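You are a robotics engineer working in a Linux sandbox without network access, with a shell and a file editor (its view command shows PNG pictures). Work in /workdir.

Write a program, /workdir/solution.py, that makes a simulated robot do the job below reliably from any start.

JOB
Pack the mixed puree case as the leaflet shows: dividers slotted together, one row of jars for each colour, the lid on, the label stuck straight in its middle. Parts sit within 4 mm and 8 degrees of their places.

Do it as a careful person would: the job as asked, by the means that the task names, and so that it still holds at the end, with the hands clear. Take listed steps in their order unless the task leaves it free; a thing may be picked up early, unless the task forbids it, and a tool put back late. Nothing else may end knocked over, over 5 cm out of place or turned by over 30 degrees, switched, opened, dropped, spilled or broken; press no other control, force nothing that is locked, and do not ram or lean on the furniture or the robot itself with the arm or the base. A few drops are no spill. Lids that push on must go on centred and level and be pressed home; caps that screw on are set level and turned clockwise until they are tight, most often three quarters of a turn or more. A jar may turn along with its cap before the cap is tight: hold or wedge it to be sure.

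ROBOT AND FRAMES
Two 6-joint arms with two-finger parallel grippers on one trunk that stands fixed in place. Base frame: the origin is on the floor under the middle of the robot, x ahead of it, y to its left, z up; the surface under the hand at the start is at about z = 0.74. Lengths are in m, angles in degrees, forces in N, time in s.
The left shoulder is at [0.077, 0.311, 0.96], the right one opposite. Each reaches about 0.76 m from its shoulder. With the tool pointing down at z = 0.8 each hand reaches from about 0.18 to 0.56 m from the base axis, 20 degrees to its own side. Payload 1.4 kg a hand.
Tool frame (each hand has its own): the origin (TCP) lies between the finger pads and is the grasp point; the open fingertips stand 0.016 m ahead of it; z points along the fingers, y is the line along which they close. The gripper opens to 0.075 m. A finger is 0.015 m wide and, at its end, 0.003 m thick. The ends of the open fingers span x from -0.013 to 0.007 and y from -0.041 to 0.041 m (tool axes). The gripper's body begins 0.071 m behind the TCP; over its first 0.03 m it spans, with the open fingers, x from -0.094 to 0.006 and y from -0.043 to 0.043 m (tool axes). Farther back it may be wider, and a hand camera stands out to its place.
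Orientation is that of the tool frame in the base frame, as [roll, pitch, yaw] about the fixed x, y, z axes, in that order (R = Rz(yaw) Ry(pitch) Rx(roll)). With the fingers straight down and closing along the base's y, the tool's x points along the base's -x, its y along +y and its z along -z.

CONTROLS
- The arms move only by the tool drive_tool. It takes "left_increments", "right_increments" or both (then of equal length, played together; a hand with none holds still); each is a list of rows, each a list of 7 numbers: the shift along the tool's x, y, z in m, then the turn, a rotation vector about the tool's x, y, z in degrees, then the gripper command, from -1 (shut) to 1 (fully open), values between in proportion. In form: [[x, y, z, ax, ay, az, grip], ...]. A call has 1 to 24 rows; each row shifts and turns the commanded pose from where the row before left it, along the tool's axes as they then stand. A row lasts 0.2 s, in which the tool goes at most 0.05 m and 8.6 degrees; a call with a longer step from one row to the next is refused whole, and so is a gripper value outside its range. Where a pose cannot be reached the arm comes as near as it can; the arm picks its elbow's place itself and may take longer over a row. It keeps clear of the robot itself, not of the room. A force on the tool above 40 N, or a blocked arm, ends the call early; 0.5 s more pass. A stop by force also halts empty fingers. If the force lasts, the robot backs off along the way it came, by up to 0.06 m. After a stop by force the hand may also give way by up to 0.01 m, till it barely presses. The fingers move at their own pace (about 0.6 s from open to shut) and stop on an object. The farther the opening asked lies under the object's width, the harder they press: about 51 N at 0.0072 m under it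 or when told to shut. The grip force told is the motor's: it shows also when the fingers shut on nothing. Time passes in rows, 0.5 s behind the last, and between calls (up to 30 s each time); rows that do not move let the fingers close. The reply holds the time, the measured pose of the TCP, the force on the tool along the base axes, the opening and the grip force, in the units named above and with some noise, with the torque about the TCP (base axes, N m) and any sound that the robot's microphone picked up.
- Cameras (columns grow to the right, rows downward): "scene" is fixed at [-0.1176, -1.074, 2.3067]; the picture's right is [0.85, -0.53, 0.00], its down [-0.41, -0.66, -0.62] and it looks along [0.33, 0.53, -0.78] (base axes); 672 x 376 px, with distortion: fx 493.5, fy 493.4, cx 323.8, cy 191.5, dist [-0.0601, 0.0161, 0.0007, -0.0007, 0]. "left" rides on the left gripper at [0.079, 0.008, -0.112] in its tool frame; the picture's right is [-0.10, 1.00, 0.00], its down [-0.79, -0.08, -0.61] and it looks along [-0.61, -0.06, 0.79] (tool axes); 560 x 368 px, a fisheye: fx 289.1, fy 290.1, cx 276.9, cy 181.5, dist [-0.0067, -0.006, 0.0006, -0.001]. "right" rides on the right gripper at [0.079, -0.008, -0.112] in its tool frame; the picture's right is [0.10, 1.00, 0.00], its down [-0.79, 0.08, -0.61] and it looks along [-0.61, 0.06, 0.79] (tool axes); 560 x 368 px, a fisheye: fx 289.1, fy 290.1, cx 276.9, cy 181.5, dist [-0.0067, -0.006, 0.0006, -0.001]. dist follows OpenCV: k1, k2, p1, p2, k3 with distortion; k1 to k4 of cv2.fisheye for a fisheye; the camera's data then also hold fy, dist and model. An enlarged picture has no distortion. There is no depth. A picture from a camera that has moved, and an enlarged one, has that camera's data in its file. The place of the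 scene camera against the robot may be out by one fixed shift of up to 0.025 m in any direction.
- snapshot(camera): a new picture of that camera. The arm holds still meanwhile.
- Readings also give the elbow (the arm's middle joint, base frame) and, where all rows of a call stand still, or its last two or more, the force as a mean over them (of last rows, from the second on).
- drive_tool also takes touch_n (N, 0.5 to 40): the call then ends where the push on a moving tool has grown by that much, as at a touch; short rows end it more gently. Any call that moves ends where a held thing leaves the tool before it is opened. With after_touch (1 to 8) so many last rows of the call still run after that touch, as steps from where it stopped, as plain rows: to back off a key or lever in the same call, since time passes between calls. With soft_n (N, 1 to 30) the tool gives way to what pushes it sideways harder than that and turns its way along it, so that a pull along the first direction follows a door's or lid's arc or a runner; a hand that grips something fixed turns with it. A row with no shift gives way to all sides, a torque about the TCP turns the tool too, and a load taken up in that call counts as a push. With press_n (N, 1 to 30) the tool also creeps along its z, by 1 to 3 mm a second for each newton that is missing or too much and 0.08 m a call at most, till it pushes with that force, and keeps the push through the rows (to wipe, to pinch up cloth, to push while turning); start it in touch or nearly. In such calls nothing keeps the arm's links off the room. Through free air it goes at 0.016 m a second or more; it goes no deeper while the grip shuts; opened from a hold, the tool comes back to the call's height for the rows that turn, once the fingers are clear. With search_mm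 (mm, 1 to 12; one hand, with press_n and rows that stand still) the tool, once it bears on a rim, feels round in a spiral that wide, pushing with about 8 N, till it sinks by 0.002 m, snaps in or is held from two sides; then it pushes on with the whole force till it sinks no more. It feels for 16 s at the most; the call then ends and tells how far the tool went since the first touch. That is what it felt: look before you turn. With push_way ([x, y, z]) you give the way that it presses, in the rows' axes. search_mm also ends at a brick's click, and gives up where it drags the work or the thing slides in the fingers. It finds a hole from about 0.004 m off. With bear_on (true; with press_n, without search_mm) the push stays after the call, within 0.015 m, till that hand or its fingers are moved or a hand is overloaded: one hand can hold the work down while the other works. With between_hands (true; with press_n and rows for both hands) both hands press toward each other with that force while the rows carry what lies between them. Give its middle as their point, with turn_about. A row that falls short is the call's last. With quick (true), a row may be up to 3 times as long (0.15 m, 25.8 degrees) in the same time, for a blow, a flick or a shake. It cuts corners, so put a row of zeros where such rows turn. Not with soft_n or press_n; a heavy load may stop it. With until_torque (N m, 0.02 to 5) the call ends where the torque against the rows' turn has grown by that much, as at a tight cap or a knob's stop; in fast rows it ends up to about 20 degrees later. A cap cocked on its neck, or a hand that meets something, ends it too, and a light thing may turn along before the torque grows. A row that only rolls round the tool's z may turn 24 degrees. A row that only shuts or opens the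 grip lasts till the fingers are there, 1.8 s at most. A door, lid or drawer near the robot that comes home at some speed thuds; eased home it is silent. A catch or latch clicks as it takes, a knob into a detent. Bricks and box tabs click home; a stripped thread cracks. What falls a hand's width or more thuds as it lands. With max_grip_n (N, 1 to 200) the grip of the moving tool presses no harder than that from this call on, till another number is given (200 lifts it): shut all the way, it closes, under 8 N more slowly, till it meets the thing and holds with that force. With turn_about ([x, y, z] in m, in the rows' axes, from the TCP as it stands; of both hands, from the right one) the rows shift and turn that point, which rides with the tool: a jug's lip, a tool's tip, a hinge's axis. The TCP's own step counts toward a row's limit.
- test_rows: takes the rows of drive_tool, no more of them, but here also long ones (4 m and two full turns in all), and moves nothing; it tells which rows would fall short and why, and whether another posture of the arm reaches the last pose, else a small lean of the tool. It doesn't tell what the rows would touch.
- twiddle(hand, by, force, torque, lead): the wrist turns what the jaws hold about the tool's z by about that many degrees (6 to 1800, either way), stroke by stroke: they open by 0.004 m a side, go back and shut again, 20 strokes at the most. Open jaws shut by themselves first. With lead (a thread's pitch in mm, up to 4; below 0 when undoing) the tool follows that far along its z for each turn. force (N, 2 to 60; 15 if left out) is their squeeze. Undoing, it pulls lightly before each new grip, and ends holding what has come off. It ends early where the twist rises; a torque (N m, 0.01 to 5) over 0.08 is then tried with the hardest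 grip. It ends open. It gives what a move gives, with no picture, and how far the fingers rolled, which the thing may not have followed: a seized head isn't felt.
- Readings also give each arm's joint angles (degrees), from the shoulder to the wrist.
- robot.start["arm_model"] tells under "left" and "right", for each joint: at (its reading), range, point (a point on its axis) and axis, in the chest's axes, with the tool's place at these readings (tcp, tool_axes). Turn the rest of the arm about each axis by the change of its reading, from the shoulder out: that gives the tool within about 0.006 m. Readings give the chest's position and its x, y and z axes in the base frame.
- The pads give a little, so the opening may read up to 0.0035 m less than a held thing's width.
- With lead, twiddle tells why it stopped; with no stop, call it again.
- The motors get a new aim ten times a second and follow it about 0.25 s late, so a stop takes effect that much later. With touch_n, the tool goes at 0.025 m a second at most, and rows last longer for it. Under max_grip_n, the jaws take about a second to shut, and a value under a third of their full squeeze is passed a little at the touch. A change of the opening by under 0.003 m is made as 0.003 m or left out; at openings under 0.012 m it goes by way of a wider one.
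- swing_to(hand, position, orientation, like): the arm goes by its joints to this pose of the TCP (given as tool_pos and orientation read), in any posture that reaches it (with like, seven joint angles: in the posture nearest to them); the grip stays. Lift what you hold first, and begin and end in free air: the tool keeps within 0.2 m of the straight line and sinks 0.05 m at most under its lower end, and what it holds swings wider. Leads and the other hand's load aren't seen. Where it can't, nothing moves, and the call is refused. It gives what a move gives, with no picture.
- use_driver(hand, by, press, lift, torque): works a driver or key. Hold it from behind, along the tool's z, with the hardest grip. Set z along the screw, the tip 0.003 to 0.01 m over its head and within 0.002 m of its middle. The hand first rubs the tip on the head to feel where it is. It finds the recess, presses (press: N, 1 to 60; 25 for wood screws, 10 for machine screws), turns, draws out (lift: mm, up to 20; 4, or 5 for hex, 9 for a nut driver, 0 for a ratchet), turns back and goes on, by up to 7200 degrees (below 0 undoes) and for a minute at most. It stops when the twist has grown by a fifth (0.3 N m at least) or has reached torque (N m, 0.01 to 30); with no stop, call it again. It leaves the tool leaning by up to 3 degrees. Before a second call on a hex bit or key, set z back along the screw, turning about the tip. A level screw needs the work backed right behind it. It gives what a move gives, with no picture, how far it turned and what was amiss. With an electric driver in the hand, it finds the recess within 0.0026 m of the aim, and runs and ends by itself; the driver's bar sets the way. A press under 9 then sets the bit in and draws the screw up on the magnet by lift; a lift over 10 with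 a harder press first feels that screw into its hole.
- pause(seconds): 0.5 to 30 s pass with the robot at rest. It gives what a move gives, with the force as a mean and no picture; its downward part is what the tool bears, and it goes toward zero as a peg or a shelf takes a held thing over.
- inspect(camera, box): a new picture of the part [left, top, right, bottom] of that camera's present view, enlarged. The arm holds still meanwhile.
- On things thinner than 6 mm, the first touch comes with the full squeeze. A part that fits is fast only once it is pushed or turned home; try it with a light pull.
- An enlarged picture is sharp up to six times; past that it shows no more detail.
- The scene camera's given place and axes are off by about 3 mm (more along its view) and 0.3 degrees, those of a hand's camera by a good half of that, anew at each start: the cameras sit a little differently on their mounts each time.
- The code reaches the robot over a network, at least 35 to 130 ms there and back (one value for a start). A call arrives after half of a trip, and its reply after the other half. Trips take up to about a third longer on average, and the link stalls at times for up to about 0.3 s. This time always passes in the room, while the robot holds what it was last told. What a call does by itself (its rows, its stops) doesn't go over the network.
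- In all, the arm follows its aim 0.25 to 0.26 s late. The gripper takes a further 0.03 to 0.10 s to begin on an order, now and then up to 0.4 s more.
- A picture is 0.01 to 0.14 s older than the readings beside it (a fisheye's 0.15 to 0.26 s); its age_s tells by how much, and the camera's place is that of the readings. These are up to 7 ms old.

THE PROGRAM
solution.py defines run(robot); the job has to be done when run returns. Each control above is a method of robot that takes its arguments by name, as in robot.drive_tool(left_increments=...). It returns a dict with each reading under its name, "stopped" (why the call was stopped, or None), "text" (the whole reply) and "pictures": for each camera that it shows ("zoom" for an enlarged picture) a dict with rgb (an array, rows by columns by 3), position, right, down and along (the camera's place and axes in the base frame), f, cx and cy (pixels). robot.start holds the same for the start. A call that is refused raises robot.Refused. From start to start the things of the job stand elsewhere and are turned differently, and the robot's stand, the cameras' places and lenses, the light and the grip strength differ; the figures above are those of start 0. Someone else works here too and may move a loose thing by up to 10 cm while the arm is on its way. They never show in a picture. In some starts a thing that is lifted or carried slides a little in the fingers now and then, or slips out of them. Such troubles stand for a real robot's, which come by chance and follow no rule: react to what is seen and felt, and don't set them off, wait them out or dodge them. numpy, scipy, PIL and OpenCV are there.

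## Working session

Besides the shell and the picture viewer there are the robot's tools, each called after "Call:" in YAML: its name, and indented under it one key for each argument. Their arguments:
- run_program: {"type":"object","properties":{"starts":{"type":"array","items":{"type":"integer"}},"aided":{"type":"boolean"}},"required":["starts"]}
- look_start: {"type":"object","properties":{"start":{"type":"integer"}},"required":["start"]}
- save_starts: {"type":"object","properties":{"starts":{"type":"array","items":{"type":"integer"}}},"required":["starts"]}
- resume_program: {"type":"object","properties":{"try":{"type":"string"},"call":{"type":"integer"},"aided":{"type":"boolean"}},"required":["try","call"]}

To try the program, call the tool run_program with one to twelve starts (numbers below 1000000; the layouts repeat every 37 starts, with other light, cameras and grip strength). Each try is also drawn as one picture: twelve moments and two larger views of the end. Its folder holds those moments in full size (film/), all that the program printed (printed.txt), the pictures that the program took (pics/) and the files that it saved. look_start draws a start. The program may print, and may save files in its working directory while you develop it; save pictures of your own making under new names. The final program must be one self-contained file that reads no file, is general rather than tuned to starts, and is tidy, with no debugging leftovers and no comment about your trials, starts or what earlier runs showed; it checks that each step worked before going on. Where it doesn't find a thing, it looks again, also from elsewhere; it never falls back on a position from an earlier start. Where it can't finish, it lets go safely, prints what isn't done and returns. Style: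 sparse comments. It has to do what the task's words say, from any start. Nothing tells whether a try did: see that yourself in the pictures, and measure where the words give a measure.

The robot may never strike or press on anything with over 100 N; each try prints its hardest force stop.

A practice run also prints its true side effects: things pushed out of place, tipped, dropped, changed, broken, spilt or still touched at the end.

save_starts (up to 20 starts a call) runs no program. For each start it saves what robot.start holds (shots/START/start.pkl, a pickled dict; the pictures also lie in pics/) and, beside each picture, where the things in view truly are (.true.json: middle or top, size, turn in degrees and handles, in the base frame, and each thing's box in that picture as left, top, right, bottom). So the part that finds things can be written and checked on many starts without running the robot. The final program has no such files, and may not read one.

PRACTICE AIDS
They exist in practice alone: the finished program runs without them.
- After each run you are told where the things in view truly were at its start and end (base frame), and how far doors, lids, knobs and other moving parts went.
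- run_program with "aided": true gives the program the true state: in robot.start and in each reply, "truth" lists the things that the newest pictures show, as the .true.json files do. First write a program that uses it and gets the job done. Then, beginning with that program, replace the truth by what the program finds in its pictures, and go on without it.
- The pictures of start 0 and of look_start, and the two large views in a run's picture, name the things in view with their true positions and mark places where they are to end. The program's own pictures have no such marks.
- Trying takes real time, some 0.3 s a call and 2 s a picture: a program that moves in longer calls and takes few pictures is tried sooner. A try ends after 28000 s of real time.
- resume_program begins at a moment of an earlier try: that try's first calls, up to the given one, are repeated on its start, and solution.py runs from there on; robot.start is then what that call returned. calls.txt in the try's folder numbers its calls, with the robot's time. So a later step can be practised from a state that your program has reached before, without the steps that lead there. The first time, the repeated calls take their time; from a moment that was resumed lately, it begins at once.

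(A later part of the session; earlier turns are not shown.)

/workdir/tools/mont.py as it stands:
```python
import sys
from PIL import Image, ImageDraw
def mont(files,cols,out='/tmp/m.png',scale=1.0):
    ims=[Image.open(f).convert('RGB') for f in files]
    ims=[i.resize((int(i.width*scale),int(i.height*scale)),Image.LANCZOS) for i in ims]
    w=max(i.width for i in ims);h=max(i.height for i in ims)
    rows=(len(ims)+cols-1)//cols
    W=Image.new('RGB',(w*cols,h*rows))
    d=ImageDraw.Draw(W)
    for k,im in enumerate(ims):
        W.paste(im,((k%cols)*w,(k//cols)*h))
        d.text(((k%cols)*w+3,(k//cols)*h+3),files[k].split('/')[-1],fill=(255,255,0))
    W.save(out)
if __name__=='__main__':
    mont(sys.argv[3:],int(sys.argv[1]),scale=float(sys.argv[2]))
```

View /tmp/m.png

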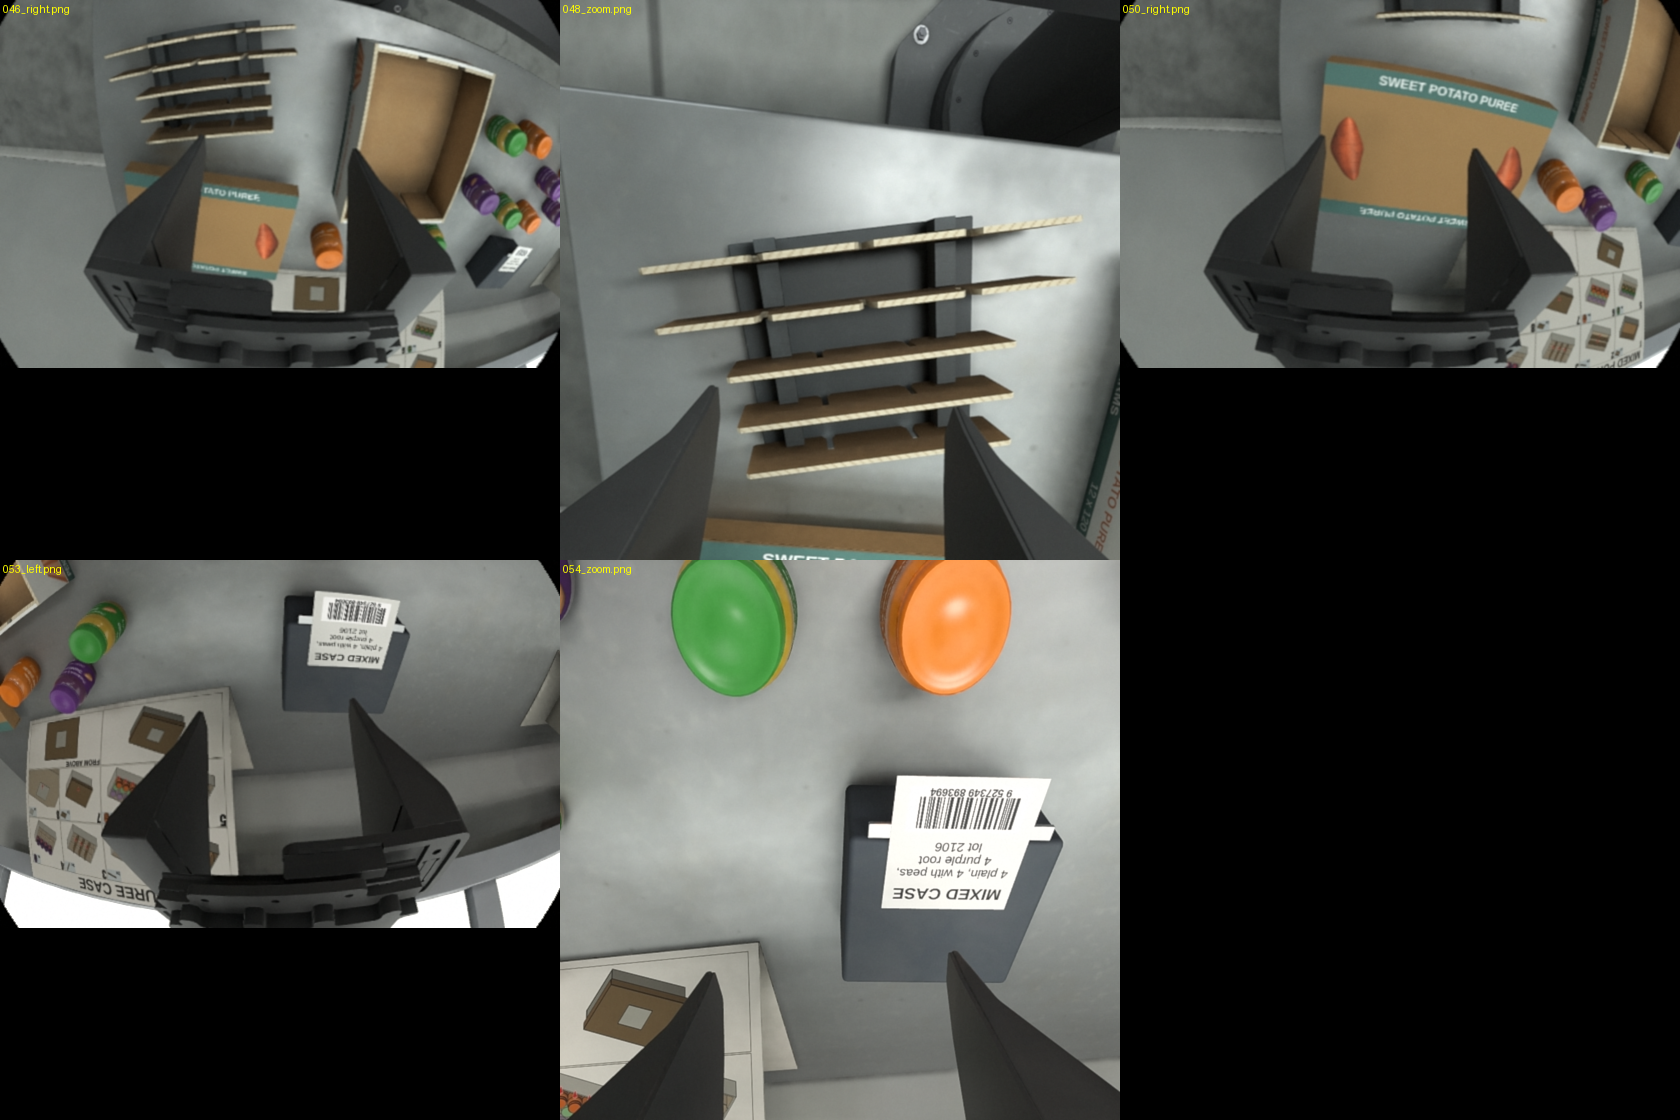

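```bash
cd /workdir; cat > /tmp/k.py <<'E'
import pickle,numpy as np
from scipy.spatial.transform import Rotation as Rot
np.set_printoptions(precision=4,suppress=True,linewidth=160)
for s in [0,3,7,13]:
  d=pickle.load(open(f'/workdir/shots/{s}/start.pkl','rb'))
  for h in ['left','right']:
    m=d['arm_model'][h]
    P=np.array(m['point']);A=np.array(m['axis']);q=np.array(m['at']);tcp=np.array(m['tcp']);Rt=np.array(m['tool_axes']).T
    # undo to a canonical posture
    q0=np.array([0,0,0,90,90,90,0.])
    for j in range(7):
        if j==2: continue
        R=Rot.from_rotvec(A[j]/np.linalg.norm(A[j])*np.radians(q0[j]-q[j])).as_matrix();o=P[j].copy()
        P[j:]=(P[j:]-o)@R.T+o;A[j:]=A[j:]@R.T;tcp=R@(tcp-o)+o;Rt=R@Rt
    print(s,h);print(np.c_[P,A]);print(tcp,Rt.ravel())
    p=d['pictures'][h];T=Rot.from_euler('xyz',d[h+'_orientation'],degrees=True).as_matrix()
    print('cam',T.T@(p['position']-d[h+'_tool_pos']),T.T@p['right'],T.T@p['down'],T.T@p['along'],p['f'],p['fy'],p['cx'],p['cy'],p['dist'])
E
python3 /tmp/k.py
```

```text
0 left
[[ 0.06    0.3    -0.0409  0.      0.     -1.    ]
 [ 0.08    0.3     0.     -0.      1.     -0.    ]
 [ 0.08    0.3     0.      0.      0.      0.    ]
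 [ 0.0801  0.3     0.264  -0.      1.     -0.    ]
 [ 0.325   0.3     0.324  -0.      1.     -0.    ]
 [ 0.3645  0.3     0.25    1.      0.     -0.    ]
 [ 0.325   0.3     0.2147  0.     -0.      1.    ]]
[0.2811 0.3001 0.0837] [-1. -0. -0.  0.  1.  0. -0. -0. -1.]
cam [ 0.0791  0.0079 -0.1119] [-0.0979  0.9952 -0.0002] [-0.7873 -0.0775 -0.6116] [-0.6087 -0.0597  0.7911] 289.1 290.1 276.9 181.5 [-0.0067 -0.006   0.0006 -0.001 ]
0 right
[[ 0.06   -0.3    -0.0409  0.      0.      1.    ]
 [ 0.08   -0.2999 -0.      0.0001  1.      0.    ]
 [ 0.08   -0.2999 -0.      0.      0.      0.    ]
 [ 0.08   -0.3     0.264   0.0001  1.      0.    ]
 [ 0.325  -0.2999  0.3239  0.0001  1.      0.    ]
 [ 0.3645 -0.3     0.25   -1.      0.0001  0.0001]
 [ 0.325  -0.3     0.2146 -0.0001  0.     -1.    ]]
[ 0.281  -0.3     0.0837] [-1.     -0.0001 -0.0001 -0.      1.      0.      0.0001 -0.     -1.    ]
cam [ 0.079  -0.0082 -0.1122] [ 0.0971  0.9953 -0.0016] [-0.7872  0.0758 -0.6121] [-0.6091  0.0608  0.7907] 289.1 290.1 276.9 181.5 [-0.0067 -0.006   0.0006 -0.001 ]
3 left
[[ 0.06    0.3    -0.0409  0.      0.     -1.    ]
 [ 0.08    0.3     0.      0.      1.      0.    ]
 [ 0.08    0.3     0.      0.      0.      0.    ]
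 [ 0.08    0.2999  0.264   0.      1.      0.    ]
 [ 0.325   0.3     0.324   0.      1.      0.    ]
 [ 0.3645  0.3     0.25    1.0001 -0.     -0.    ]
 [ 0.325   0.3     0.2147 -0.     -0.      1.    ]]
[0.281  0.3    0.0837] [-1. -0.  0.  0.  1.  0. -0. -0. -1.]
cam [ 0.0793  0.0078 -0.1115] [-0.0976  0.9953 -0.0013] [-0.7876 -0.078  -0.6112] [-0.6084 -0.0586  0.7915] 289.1 290.1 276.9 181.5 [-0.0067 -0.006   0.0006 -0.001 ]
3 right
[[ 0.06   -0.3    -0.0409  0.      0.      1.    ]
 [ 0.0799 -0.3     0.      0.0001  1.      0.    ]
 [ 0.0799 -0.3     0.      0.      0.      0.    ]
 [ 0.08   -0.3     0.264   0.0001  1.      0.    ]
 [ 0.325  -0.3     0.324   0.0001  1.     -0.    ]
 [ 0.3645 -0.3     0.25   -1.      0.0001  0.0001]
 [ 0.325  -0.3     0.2147 -0.0001 -0.0001 -1.    ]]
[ 0.281  -0.3     0.0837] [-1.      0.0001 -0.0001  0.      1.     -0.0001  0.      0.     -1.    ]
cam [ 0.0789 -0.0079 -0.1123] [ 0.099   0.9951 -0.0009] [-0.7883  0.0779 -0.6104] [-0.6074  0.0611  0.7921] 289.1 290.1 276.9 181.5 [-0.0067 -0.006   0.0006 -0.001 ]
7 left
[[ 0.06    0.3    -0.0409  0.      0.     -1.    ]
 [ 0.08    0.3     0.      0.      1.      0.    ]
 [ 0.08    0.3     0.      0.      0.      0.    ]
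 [ 0.08    0.3     0.264   0.      1.     -0.    ]
 [ 0.3251  0.2999  0.324   0.      1.     -0.    ]
 [ 0.3645  0.3     0.25    1.     -0.     -0.0001]
 [ 0.3251  0.3     0.2147  0.0001 -0.0001  1.    ]]
[0.281  0.3    0.0837] [-1.      0.     -0.0001  0.0001  1.      0.0001  0.0002 -0.     -1.    ]
cam [ 0.0785  0.0078 -0.1116] [-0.1004  0.9949 -0.0008] [-0.7872 -0.0799 -0.6115] [-0.6086 -0.0607  0.7912] 289.1 290.1 276.9 181.5 [-0.0067 -0.006   0.0006 -0.001 ]
7 right
[[ 0.06   -0.3    -0.0409  0.      0.      1.    ]
 [ 0.08   -0.2999  0.      0.0001  1.      0.    ]
 [ 0.08   -0.2999  0.      0.      0.      0.    ]
 [ 0.08   -0.3     0.264   0.0001  1.      0.    ]
 [ 0.325  -0.3     0.324   0.0001  1.      0.    ]
 [ 0.3645 -0.3     0.2499 -1.      0.0001  0.0002]
 [ 0.325  -0.3     0.2147 -0.0001 -0.     -1.    ]]
[ 0.281  -0.2999  0.0837] [-1.      0.0001 -0.0001  0.0001  1.     -0.      0.0001 -0.     -1.    ]
cam [ 0.0794 -0.0078 -0.1126] [ 0.094   0.9956 -0.0018] [-0.7879  0.0733 -0.6115] [-0.6086  0.0589  0.7914] 289.1 290.1 276.9 181.5 [-0.0067 -0.006   0.0006 -0.001 ]
13 left
[[ 0.06    0.3    -0.0409  0.      0.     -1.    ]
 [ 0.08    0.2999  0.     -0.      1.     -0.    ]
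 [ 0.08    0.2999  0.      0.      0.      0.    ]
 [ 0.08    0.3     0.264  -0.      1.     -0.    ]
 [ 0.325   0.3     0.324  -0.      1.      0.    ]
 [ 0.3645  0.3     0.25    1.      0.     -0.0001]
 [ 0.325   0.3001  0.2147  0.0001 -0.0001  1.    ]]
[0.281  0.3    0.0837] [-1.      0.     -0.0001  0.0001  1.      0.0001  0.0001  0.     -1.    ]
cam [ 0.0785  0.0078 -0.1116] [-0.0962  0.9953  0.0006] [-0.7867 -0.0757 -0.6126] [-0.6098 -0.0594  0.7903] 289.1 290.1 276.9 181.5 [-0.0067 -0.006   0.0006 -0.001 ]
13 right
[[ 0.06   -0.3    -0.0409  0.      0.      1.    ]
 [ 0.08   -0.3     0.     -0.      1.     -0.    ]
 [ 0.08   -0.3     0.      0.      0.      0.    ]
 [ 0.0799 -0.3     0.264  -0.      1.     -0.    ]
 [ 0.325  -0.2999  0.3241 -0.      1.     -0.    ]
 [ 0.3645 -0.3     0.2501 -1.     -0.     -0.0001]
 [ 0.325  -0.3     0.2147  0.0001 -0.0001 -1.    ]]
[ 0.281  -0.3     0.0837] [-1.     -0.      0.0001 -0.0001  1.     -0.0001 -0.0001 -0.0001 -1.    ]
cam [ 0.0794 -0.0075 -0.1124] [0.0981 0.9952 0.0014] [-0.7862  0.0784 -0.6129] [-0.61    0.059   0.7902] 289.1 290.1 276.9 181.5 [-0.0067 -0.006   0.0006 -0.001 ]
```

```bash
cd /workdir; cat > src/kin.py <<'E'
import numpy as np
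import cv2
from scipy.spatial.transform import Rotation as Rot

SIDE = {'left': 1, 'right': -1}
LO = np.radians([-148, -88, 2, -88, 2, -118])
HI = np.radians([148, 118, 175, 88, 178, 118])
FLIP = np.diag([-1., 1, -1])


def rx(a):
    c, s = np.cos(a), np.sin(a)
    return np.array([[1, 0, 0], [0, c, -s], [0, s, c]])


def ry(a):
    c, s = np.cos(a), np.sin(a)
    return np.array([[c, 0, s], [0, 1, 0], [-s, 0, c]])


def rz(a):
    c, s = np.cos(a), np.sin(a)
    return np.array([[c, -s, 0], [s, c, 0], [0, 0, 1]])


def pose(p=(0, 0, 0), R=None):
    T = np.eye(4)
    T[:3, 3] = p
    if R is not None:
        T[:3, :3] = R
    return T


def inv(T):
    return pose(-T[:3, :3].T @ T[:3, 3], T[:3, :3].T)


def apply(T, P):
    return np.asarray(P, float) @ T[:3, :3].T + T[:3, 3]


def rotvec(R):
    return Rot.from_matrix(R).as_rotvec()


def rotmat(v):
    return cv2.Rodrigues(np.asarray(v, float))[0]


def wrap(a, period=2 * np.pi):
    return (a + period / 2) % period - period / 2


def aim(heading, tilt=0.):
    """Tool axes with level jaws, the fingers leaning from straight down toward the heading."""
    return rz(heading) @ ry(-tilt) @ FLIP


def chain(hand, q):
    """Joint origins, joint axes and the tool's pose."""
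    R0 = rz(q[0])
    base = np.array([.06, .3 * SIDE[hand], .96])
    shoulder = base + R0 @ [.02, 0, 0]
    elbow = shoulder + R0 @ ry(q[1]) @ [0, 0, .264]
    wrist = elbow + R0 @ ry(q[1] + q[2] - np.pi / 2) @ [.245, 0, .06]
    R4 = R0 @ ry(q[1] + q[2] + q[3] - np.pi)
    cross = wrist + R4 @ [0, 0, -.074]
    R5 = R4 @ rx(q[4] - np.pi / 2)
    R = R5 @ rz(q[5]) @ FLIP
    origins = np.array([base, shoulder, elbow, wrist, cross, cross])
    axes = np.array([R0[:, 2], R0[:, 1], R0[:, 1], R0[:, 1], R4[:, 0], R5[:, 2]])
    return origins, axes, pose(cross + R @ [.044, 0, .1663], R)


def fk(hand, q):
    return chain(hand, q)[2]


def ik(hand, T):
    """Joint angles with the elbow up, and the room left to the nearest limit (below 0: out of reach)."""
    w = apply(T, [-.044, 0, -.1663]) - [.06, .3 * SIDE[hand], .96]
    yaw = np.arctan2(w[1], w[0])
    M = rz(-yaw) @ T[:3, :3] @ FLIP
    pitch = np.arctan2(M[0, 2], M[2, 2])
    swing = -np.arcsin(np.clip(M[1, 2], -1, 1))
    roll = np.arctan2(M[1, 0], M[1, 1])
    r = np.hypot(w[0], w[1]) - .02 + .074 * np.sin(pitch)
    h = w[2] + .074 * np.cos(pitch)
    a, b, d = .264, np.hypot(.245, .06), np.hypot(r, h)
    bend = np.arccos(np.clip((d * d - a * a - b * b) / (2 * a * b), -1, 1))
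    q1 = np.arctan2(r, h) - np.arctan2(b * np.sin(bend), a + b * np.cos(bend))
    q2 = bend + np.arctan2(.06, .245)
    q = np.array([yaw, q1, q2, pitch + np.pi - q1 - q2, swing + np.pi / 2, roll])
    room = min((q - LO).min(), (HI - q).min(), bend - .2 if d < a + b else (a + b - d) * 10 - .2)
    return q, room
E
cat > /tmp/k.py <<'E'
import sys,pickle;sys.path.insert(0,'/workdir/src')
from kin import *
np.set_printoptions(precision=2,suppress=True,linewidth=200)
for s in [0,3]:
  d=pickle.load(open(f'/workdir/shots/{s}/start.pkl','rb'))
  for h in ['left','right']:
    T=pose(d[h+'_tool_pos'],Rot.from_euler('xyz',d[h+'_orientation'],degrees=True).as_matrix())
    q,room=ik(h,T);print(np.degrees(q),d[h+'_joint angles'],np.abs(fk(h,q)-T).max())
for z in [0.80,0.88]:
  print('z',z)
  for tilt in [-30,-20,-10,0,10,20,30,40,50,60,90]:
    out=[]
    for hd in [0,20,45,60,75,90,105,120,140]:
        ok=[r for r in np.arange(0.1,0.8,0.005) if ik('right',pose([0.06+r,-0.3,z],aim(np.radians(hd),np.radians(tilt))))[1]>0.05]
        out.append('%.2f-%.3f'%(min(ok),max(ok)) if ok else '    --    ')
    print('%4d'%tilt,*out)
E
python3 /tmp/k.py
```

```text
[ 31.96   6.38  90.78  82.89  90.5  -31.46] [-32.0, 6.4, 0.0, 90.8, 82.9, 90.5, -31.4] 2.220446049250313e-16
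[ 17.03  14.77  89.17  76.3   90.59 -16.63] [17.0, 14.7, 0.0, 89.2, 76.2, 89.4, 16.6] 4.0245584642661925e-16
[ 23.59   6.39  99.18  74.54  90.49 -22.89] [-23.6, 6.4, 0.0, 99.2, 74.5, 90.5, -22.9] 2.220446049250313e-16
[ 25.46   6.42  91.51  81.99  90.63 -25.16] [25.5, 6.4, 0.0, 91.6, 82.0, 89.3, 25.1] 3.3306690738754696e-16
z 0.8
 -30 0.10-0.330 0.10-0.340 0.10-0.380 0.10-0.415 0.10-0.460 0.10-0.505 0.10-0.550 0.10-0.595 0.18-0.240
 -20 0.10-0.385 0.10-0.395 0.10-0.425 0.10-0.450 0.10-0.480 0.10-0.510 0.10-0.545 0.10-0.580 0.17-0.200
 -10 0.10-0.440 0.10-0.445 0.10-0.460 0.10-0.475 0.10-0.495 0.10-0.520 0.10-0.540 0.10-0.560 0.14-0.150
   0 0.10-0.480 0.10-0.480 0.10-0.490 0.10-0.500 0.10-0.510 0.10-0.520 0.10-0.535 0.10-0.465     --    
  10 0.10-0.520 0.10-0.520 0.10-0.520 0.10-0.520 0.10-0.520 0.10-0.525 0.10-0.525 0.10-0.140     --    
  20 0.12-0.565 0.12-0.560 0.10-0.550 0.10-0.545 0.10-0.535 0.10-0.520 0.10-0.510     --         --    
  30 0.17-0.605 0.17-0.600 0.13-0.580 0.10-0.565 0.10-0.540 0.12-0.520 0.34-0.490     --         --    
  40 0.23-0.650 0.22-0.640 0.15-0.610 0.10-0.580 0.13-0.545 0.21-0.510     --         --         --    
  50 0.27-0.685 0.26-0.675 0.16-0.640 0.14-0.600 0.19-0.550 0.33-0.495     --         --         --    
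  60 0.31-0.715 0.29-0.705 0.14-0.665 0.18-0.615 0.26-0.550     --         --         --         --    
  90 0.58-0.755 0.57-0.745 0.51-0.695 0.47-0.655     --         --         --         --         --    
z 0.88
 -30 0.10-0.270 0.10-0.280 0.10-0.325 0.10-0.365 0.10-0.425 0.10-0.485 0.10-0.535 0.10-0.580 0.10-0.240
 -20 0.10-0.335 0.10-0.345 0.10-0.380 0.10-0.410 0.10-0.450 0.10-0.490 0.10-0.530 0.10-0.565 0.10-0.200
 -10 0.10-0.400 0.10-0.405 0.10-0.425 0.10-0.445 0.10-0.470 0.10-0.495 0.10-0.525 0.10-0.545 0.10-0.150
   0 0.10-0.455 0.10-0.460 0.10-0.470 0.10-0.480 0.10-0.490 0.10-0.500 0.10-0.510 0.10-0.465     --    
  10 0.10-0.500 0.10-0.500 0.10-0.500 0.10-0.500 0.10-0.500 0.10-0.500 0.10-0.495 0.10-0.140     --    
  20 0.10-0.545 0.10-0.540 0.10-0.530 0.10-0.525 0.10-0.510 0.10-0.495 0.10-0.475     --         --    
  30 0.10-0.590 0.10-0.585 0.10-0.565 0.10-0.545 0.10-0.520 0.12-0.490 0.34-0.445     --         --    
  40 0.11-0.635 0.10-0.625 0.10-0.595 0.10-0.565 0.13-0.530 0.21-0.480     --         --         --    
  50 0.15-0.675 0.10-0.665 0.11-0.625 0.14-0.585 0.19-0.535 0.33-0.455     --         --         --    
  60 0.27-0.710 0.12-0.700 0.14-0.655 0.18-0.605 0.26-0.540     --         --         --         --    
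  90 0.51-0.770 0.50-0.755 0.45-0.710 0.40-0.670     --         --         --         --         --    
```

```bash
cd /workdir; cat > src/xb.py <<'E'
import pickle
np.set_printoptions(precision=4,suppress=True,linewidth=160)
D=np.radians
def rd(r,h):
    return pose(r[h+'_tool_pos'],Rot.from_euler('xyz',r[h+'_orientation'],degrees=True).as_matrix())
def rows_to(A,B,grip,step=0.04,turn=8):
    rv=rotvec(A[:3,:3].T@B[:3,:3])
    d=B[:3,3]-A[:3,3]
    n=int(max(1,np.ceil(np.linalg.norm(d)/step),np.ceil(np.degrees(np.linalg.norm(rv))/turn)))
    out=[];R=A[:3,:3]
    for i in range(n):
        out.append([*(R.T@d/n),*np.degrees(rv/n),grip]);R=R@rotmat(rv/n)
    return [[float(x) for x in r] for r in out]
def err(A,B):
    return (B[:3,3]-A[:3,3])*1000,np.degrees(rotvec(B[:3,:3]@A[:3,:3].T))
class Bot:
    def __init__(s,robot):
        s.r=robot;s.last=robot.start;s.cmd={h:rd(robot.start,h) for h in('left','right')};s.grip={'left':1,'right':1};s.log=[]
    def go(s,h,T,grip=None,step=0.04,still=2,**k):
        if grip is not None: s.grip[h]=grip
        q,room=ik(h,T)
        if room<0: print('UNREACH',h,T[:3,3],np.degrees(q));return None
        rows=rows_to(s.cmd[h],T,s.grip[h],step)+[[0,0,0,0,0,0,s.grip[h]]]*still
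        while rows:
            r=s.r.drive_tool(**{h+'_increments':rows[:24]},**k);rows=rows[24:]
        s.last=r;s.cmd[h]=T
        print('go',h,T[:3,3],'dq',np.round(np.degrees(ik(h,rd(r,h))[0]-q),2),np.round(err(T,rd(r,h))[0],1),r[h+'_wrist_force'],r[h+'_opening'],r['stopped'],r['clock'])
        s.log.append(('go',h,T,rd(r,h)))
        return r
    def pic(s,cam,box=None):
        r=s.r.snapshot(camera=cam) if box is None else s.r.inspect(camera=cam,box=[int(v) for v in box])
        p=r['pictures'][cam if box is None else 'zoom']
        s.log.append(('pic',cam,p,rd(s.last,cam) if cam!='scene' else None,r.get('truth')))
        return p
    def scene_at(s,P,half):
        c=s.r.start['pictures']['scene'];d=np.array(P)-c['position'];z=d@c['along']
        u=c['cx']+c['f']*(d@c['right'])/z;v=c['cy']+c['f']*(d@c['down'])/z;w=c['f']*half/z
        return s.pic('scene',[max(0,u-w*1.7),max(0,v-w),min(672,u+w*1.7),min(376,v+w)])
    def save(s):
        pickle.dump(s.log,open('log.pkl','wb'))
E
cat src/kin.py src/xb.py - > solution.py <<'E'
def run(robot):
    b=Bot(robot)
    for hd in [0,60,-60,-110]:
        b.go('right',pose([0.40,-0.25,0.90],aim(D(hd))),grip=1 if hd>=0 else -1)
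        b.scene_at([0.40,-0.25,0.97],0.11)
    b.go('right',pose([0.40,-0.25,0.95],aim(0)),grip=1)
    C=np.array([0.446,-0.048,0.815])
    for hd,tilt,dist,h in [(0,0,0.10,0.17),(30,0,0.10,0.13),(60,0,0.08,0.13),(90,0,0.06,0.15),(120,-10,0.03,0.13),(60,20,0.12,0.12),(30,30,0.14,0.10),(0,20,0.12,0.10),(-30,0,0.05,0.15),(-60,0,0.05,0.12),(-60,-20,0.0,0.15),(0,-20,0.0,0.15),(0,0,0.03,0.06),(0,0,0.10,0.17)]:
        p=C+[-dist*np.cos(D(hd)),-dist*np.sin(D(hd)),h]
        if b.go('right',pose(p,aim(D(hd),D(tilt)))): 
            b.pic('right')
    b.go('right',pose([0.48,-0.07,0.87],aim(0,D(10))))
    b.pic('right');b.pic('right',[200,20,360,180])
    b.go('right',pose([0.40,-0.25,0.95],aim(0)))
    b.go('right',pose([0.42,-0.35,0.88],aim(0,D(25))))
    b.pic('right')
    b.go('right',pose([0.30,-0.35,0.86],aim(0,D(25))))
    b.pic('right');b.pic('right',[180,0,380,200])
    b.go('right',pose([0.30,-0.35,0.9],aim(0,D(25))))
    b.go('right',pose([0.50,-0.62,0.9],aim(D(60),D(25))))
    b.pic('right')
    b.go('right',pose([0.50,-0.62,0.8],aim(D(60),D(40))))
    b.pic('right');b.pic('right',[180,0,380,200])
    b.save()
E
```

```text
(no output)
```

Call:
run_program:
  starts: [18]

```text
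start 18: the program ran to its end; ended at 47 s after 42 calls; force stops 0; side effects: none; picture: runs/004_start18/film.png
truly, at the start (base frame, m): puree case middle [0.446, -0.048, 0.777], turned 176.0 degrees; long divider strip middle [0.342, -0.352, 0.772], turned -91.0 degrees; long divider strip middle [0.372, -0.353, 0.772], turned -91.0 degrees; short divider strip middle [0.402, -0.354, 0.773], turned -91.0 degrees; short divider strip middle [0.432, -0.354, 0.773], turned -91.0 degrees; short divider strip middle [0.462, -0.355, 0.773], turned -91.0 degrees; puree jar middle [0.405, 0.458, 0.774], turned 167.0 degrees; puree jar middle [0.573, 0.237, 0.774], turned 67.0 degrees; puree jar middle [0.633, 0.121, 0.774], turned -12.0 degrees; puree jar middle [0.634, -0.109, 0.774], turned -100.0 degrees; puree jar middle [0.361, 0.369, 0.774], turned -123.0 degrees; puree jar middle [0.49, 0.212, 0.774], turned -168.0 degrees; puree jar middle [0.529, 0.367, 0.774], turned -13.0 degrees; puree jar middle [0.369, 0.109, 0.774], turned 51.0 degrees; puree jar middle [0.666, 0.433, 0.774], turned 13.0 degrees; puree jar middle [0.377, 0.204, 0.774], turned -125.0 degrees
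truly, at the end (base frame, m): puree case middle [0.446, -0.048, 0.777], turned 176.0 degrees; long divider strip middle [0.342, -0.352, 0.772], turned -91.0 degrees; long divider strip middle [0.372, -0.353, 0.772], turned -91.0 degrees; short divider strip middle [0.402, -0.354, 0.773], turned -91.0 degrees; short divider strip middle [0.432, -0.354, 0.773], turned -91.0 degrees; short divider strip middle [0.462, -0.355, 0.773], turned -91.0 degrees; puree jar middle [0.405, 0.458, 0.774], turned 167.0 degrees; puree jar middle [0.573, 0.237, 0.774], turned 67.0 degrees; puree jar middle [0.633, 0.121, 0.774], turned -12.0 degrees; puree jar middle [0.634, -0.109, 0.774], turned -100.0 degrees; puree jar middle [0.361, 0.369, 0.774], turned -123.0 degrees; puree jar middle [0.49, 0.212, 0.774], turned -168.0 degrees; puree jar middle [0.529, 0.367, 0.774], turned -13.0 degrees; puree jar middle [0.369, 0.109, 0.774], turned 51.0 degrees; puree jar middle [0.666, 0.433, 0.774], turned 13.0 degrees; puree jar middle [0.377, 0.204, 0.774], turned -125.0 degrees
 -0.96  0.9  -0.67  0.1  -0.56] [-0.6 -2.   1.6] [-4.6, -1.4, -1.3] 0.0745 None 15.0
go right [ 0.346 -0.048  0.985] dq [ 0.1  -1.52  1.24 -0.66  0.42  0.6 ] [-2.9 -0.3  4.7] [-3.4, -4.3, -2.6] 0.0745 None 17.2
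go right [ 0.3594 -0.098   0.945 ] dq [ 0.47  1.05 -0.51  0.64  0.29 -0.77] [-3.1  3.2 -3.9] [4.1, 3.4, 1.3] 0.0745 None 19.0
go right [ 0.406  -0.1173  0.945 ] dq [ 0.41 -1.29  0.91 -0.37  0.29 -0.81] [-3.8  2.6  4.6] [-5.7, -3.2, -1.4] 0.0745 None 20.9
UNREACH right [ 0.446 -0.108  0.965] [31.4416 45.17   45.022  89.808  90.     58.5584]
go right [ 0.461 -0.074  0.945] dq [-0.49 -1.51  1.59 -0.99  0.77 -0.66] [-0.6 -2.6  3.7] [-5.3, -5.1, -2.2] 0.0745 None 23.5
go right [ 0.386  -0.1519  0.935 ] dq [ 0.21  0.71  0.12  0.37 -0.6   0.79] [-1.6 -1.7 -5. ] [2.4, 0.8, 0.3] 0.0745 None 26.4
go right [ 0.3248 -0.118   0.915 ] dq [-0.48  0.53 -0.5   0.81  0.8   0.91] [-0.3 -1.5 -1.2] [3.7, 0.4, 1.1] 0.0745 None 28.2
go right [ 0.326 -0.048  0.915] dq [-0.21 -0.86  0.96 -0.96  0.46  0.78] [-0.2 -0.8  1. ] [-0.8, -3.6, -1.4] 0.0745 None 30.1
UNREACH right [ 0.4027 -0.023   0.965 ] [ 33.8077  47.7134  40.4855  91.801   90.     -63.8077]
go right [ 0.421  -0.0047  0.935 ] dq [ 0.3  -1.29  0.99 -0.37 -0.44  0.8 ] [-2.6 -0.3  5.3] [-6.7, -3.6, -1.7] 0.0745 None 32.8
UNREACH right [ 0.446 -0.048  0.965] [ 20.9898  50.3877  41.5275  91.3472 109.7429 -80.422 ]
UNREACH right [ 0.446 -0.048  0.965] [ 27.4934  68.4512  13.7608 115.6814  99.0846 -26.0602]
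go right [ 0.416 -0.048  0.875] dq [ 0.4  -1.4   0.28  0.09 -0.43 -0.9 ] [-0.8  2.3  9. ] [-0.5, 1.2, 1.1] 0.0745 None 35.4
go right [ 0.346 -0.048  0.985] dq [-0.44  0.16  2.16 -1.31 -0.37  0.95] [  1.  -5. -10.] [0.6, 0.3, -1.2] 0.0745 None 37.3
go right [ 0.48 -0.07  0.87] dq [ 0.32  0.05 -1.2   1.64  0.57 -0.75] [-3.7  3.5  5. ] [-1.4, -1.0, -0.4] 0.0745 None 39.3
go right [ 0.4  -0.25  0.95] dq [-0.04  1.22 -0.57 -0.89 -0.44 -0.66] [ 6.1 -0.2 -5.6] [3.9, 1.9, 0.8] 0.0745 None 41.7
go right [ 0.42 -0.35  0.88] dq [ 0.41  1.67 -1.16  1.42 -0.77 -0.81] [-1.3  1.2 -5.6] [4.3, 0.0, 0.1] 0.0745 None 43.4
go right [ 0.3  -0.35  0.86] dq [ 0.24  1.85 -0.94  0.2  -0.57 -0.39] [ 1.6 -0.7 -3. ] [3.0, 0.3, 0.8] 0.0745 None 45.3
go right [ 0.3  -0.35  0.9 ] dq [ 0.15  1.34  0.45 -1.36 -0.35 -0.28] [ 1.5 -0.5 -6.3] [0.7, 0.4, -1.7] 0.0745 None 46.8
UNREACH right [ 0.5  -0.62  0.9 ] [-39.1898  71.0593  13.7608  99.439  114.6576 100.121 ]
UNREACH right [ 0.5  -0.62  0.8 ] [-43.5423  82.9325  13.7608  94.423  128.676  107.4542]
```

```bash
cd /workdir; ls runs/004_start18 runs/004_start18/pics | tr '\n' ' '; python3 tools/mont.py 2 1.2 $(ls runs/004_start18/pics/*zoom.png | head -4); cp /tmp/m.png /tmp/m1.png; python3 tools/mont.py 4 0.9 $(ls runs/004_start18/pics/*.png | grep -v 000_ | tail -n +5)
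```

```text
runs/004_start18: calls.txt film film.png log.pkl pics printed.txt solution.py  runs/004_start18/pics: 000_left.json 000_left.png 000_right.json 000_right.png 000_scene.json 000_scene.png 002_zoom.json 002_zoom.png 004_zoom.json 004_zoom.png 007_zoom.json 007_zoom.png 009_zoom.json 009_zoom.png 013_right.json 013_right.png 015_right.json 015_right.png 018_right.json 018_right.png 020_right.json 020_right.png 023_right.json 023_right.png 025_right.json 025_right.png 027_right.json 027_right.png 030_right.json 030_right.png 032_right.json 032_right.png 034_right.json 034_right.png 037_right.json 037_right.png 038_zoom.json 038_zoom.png 041_right.json 041_right.png 044_right.json 044_right.png 045_zoom.json 045_zoom.png 047_right.json 047_right.png 048_right.json 048_right.png 049_zoom.json 049_zoom.png 
```

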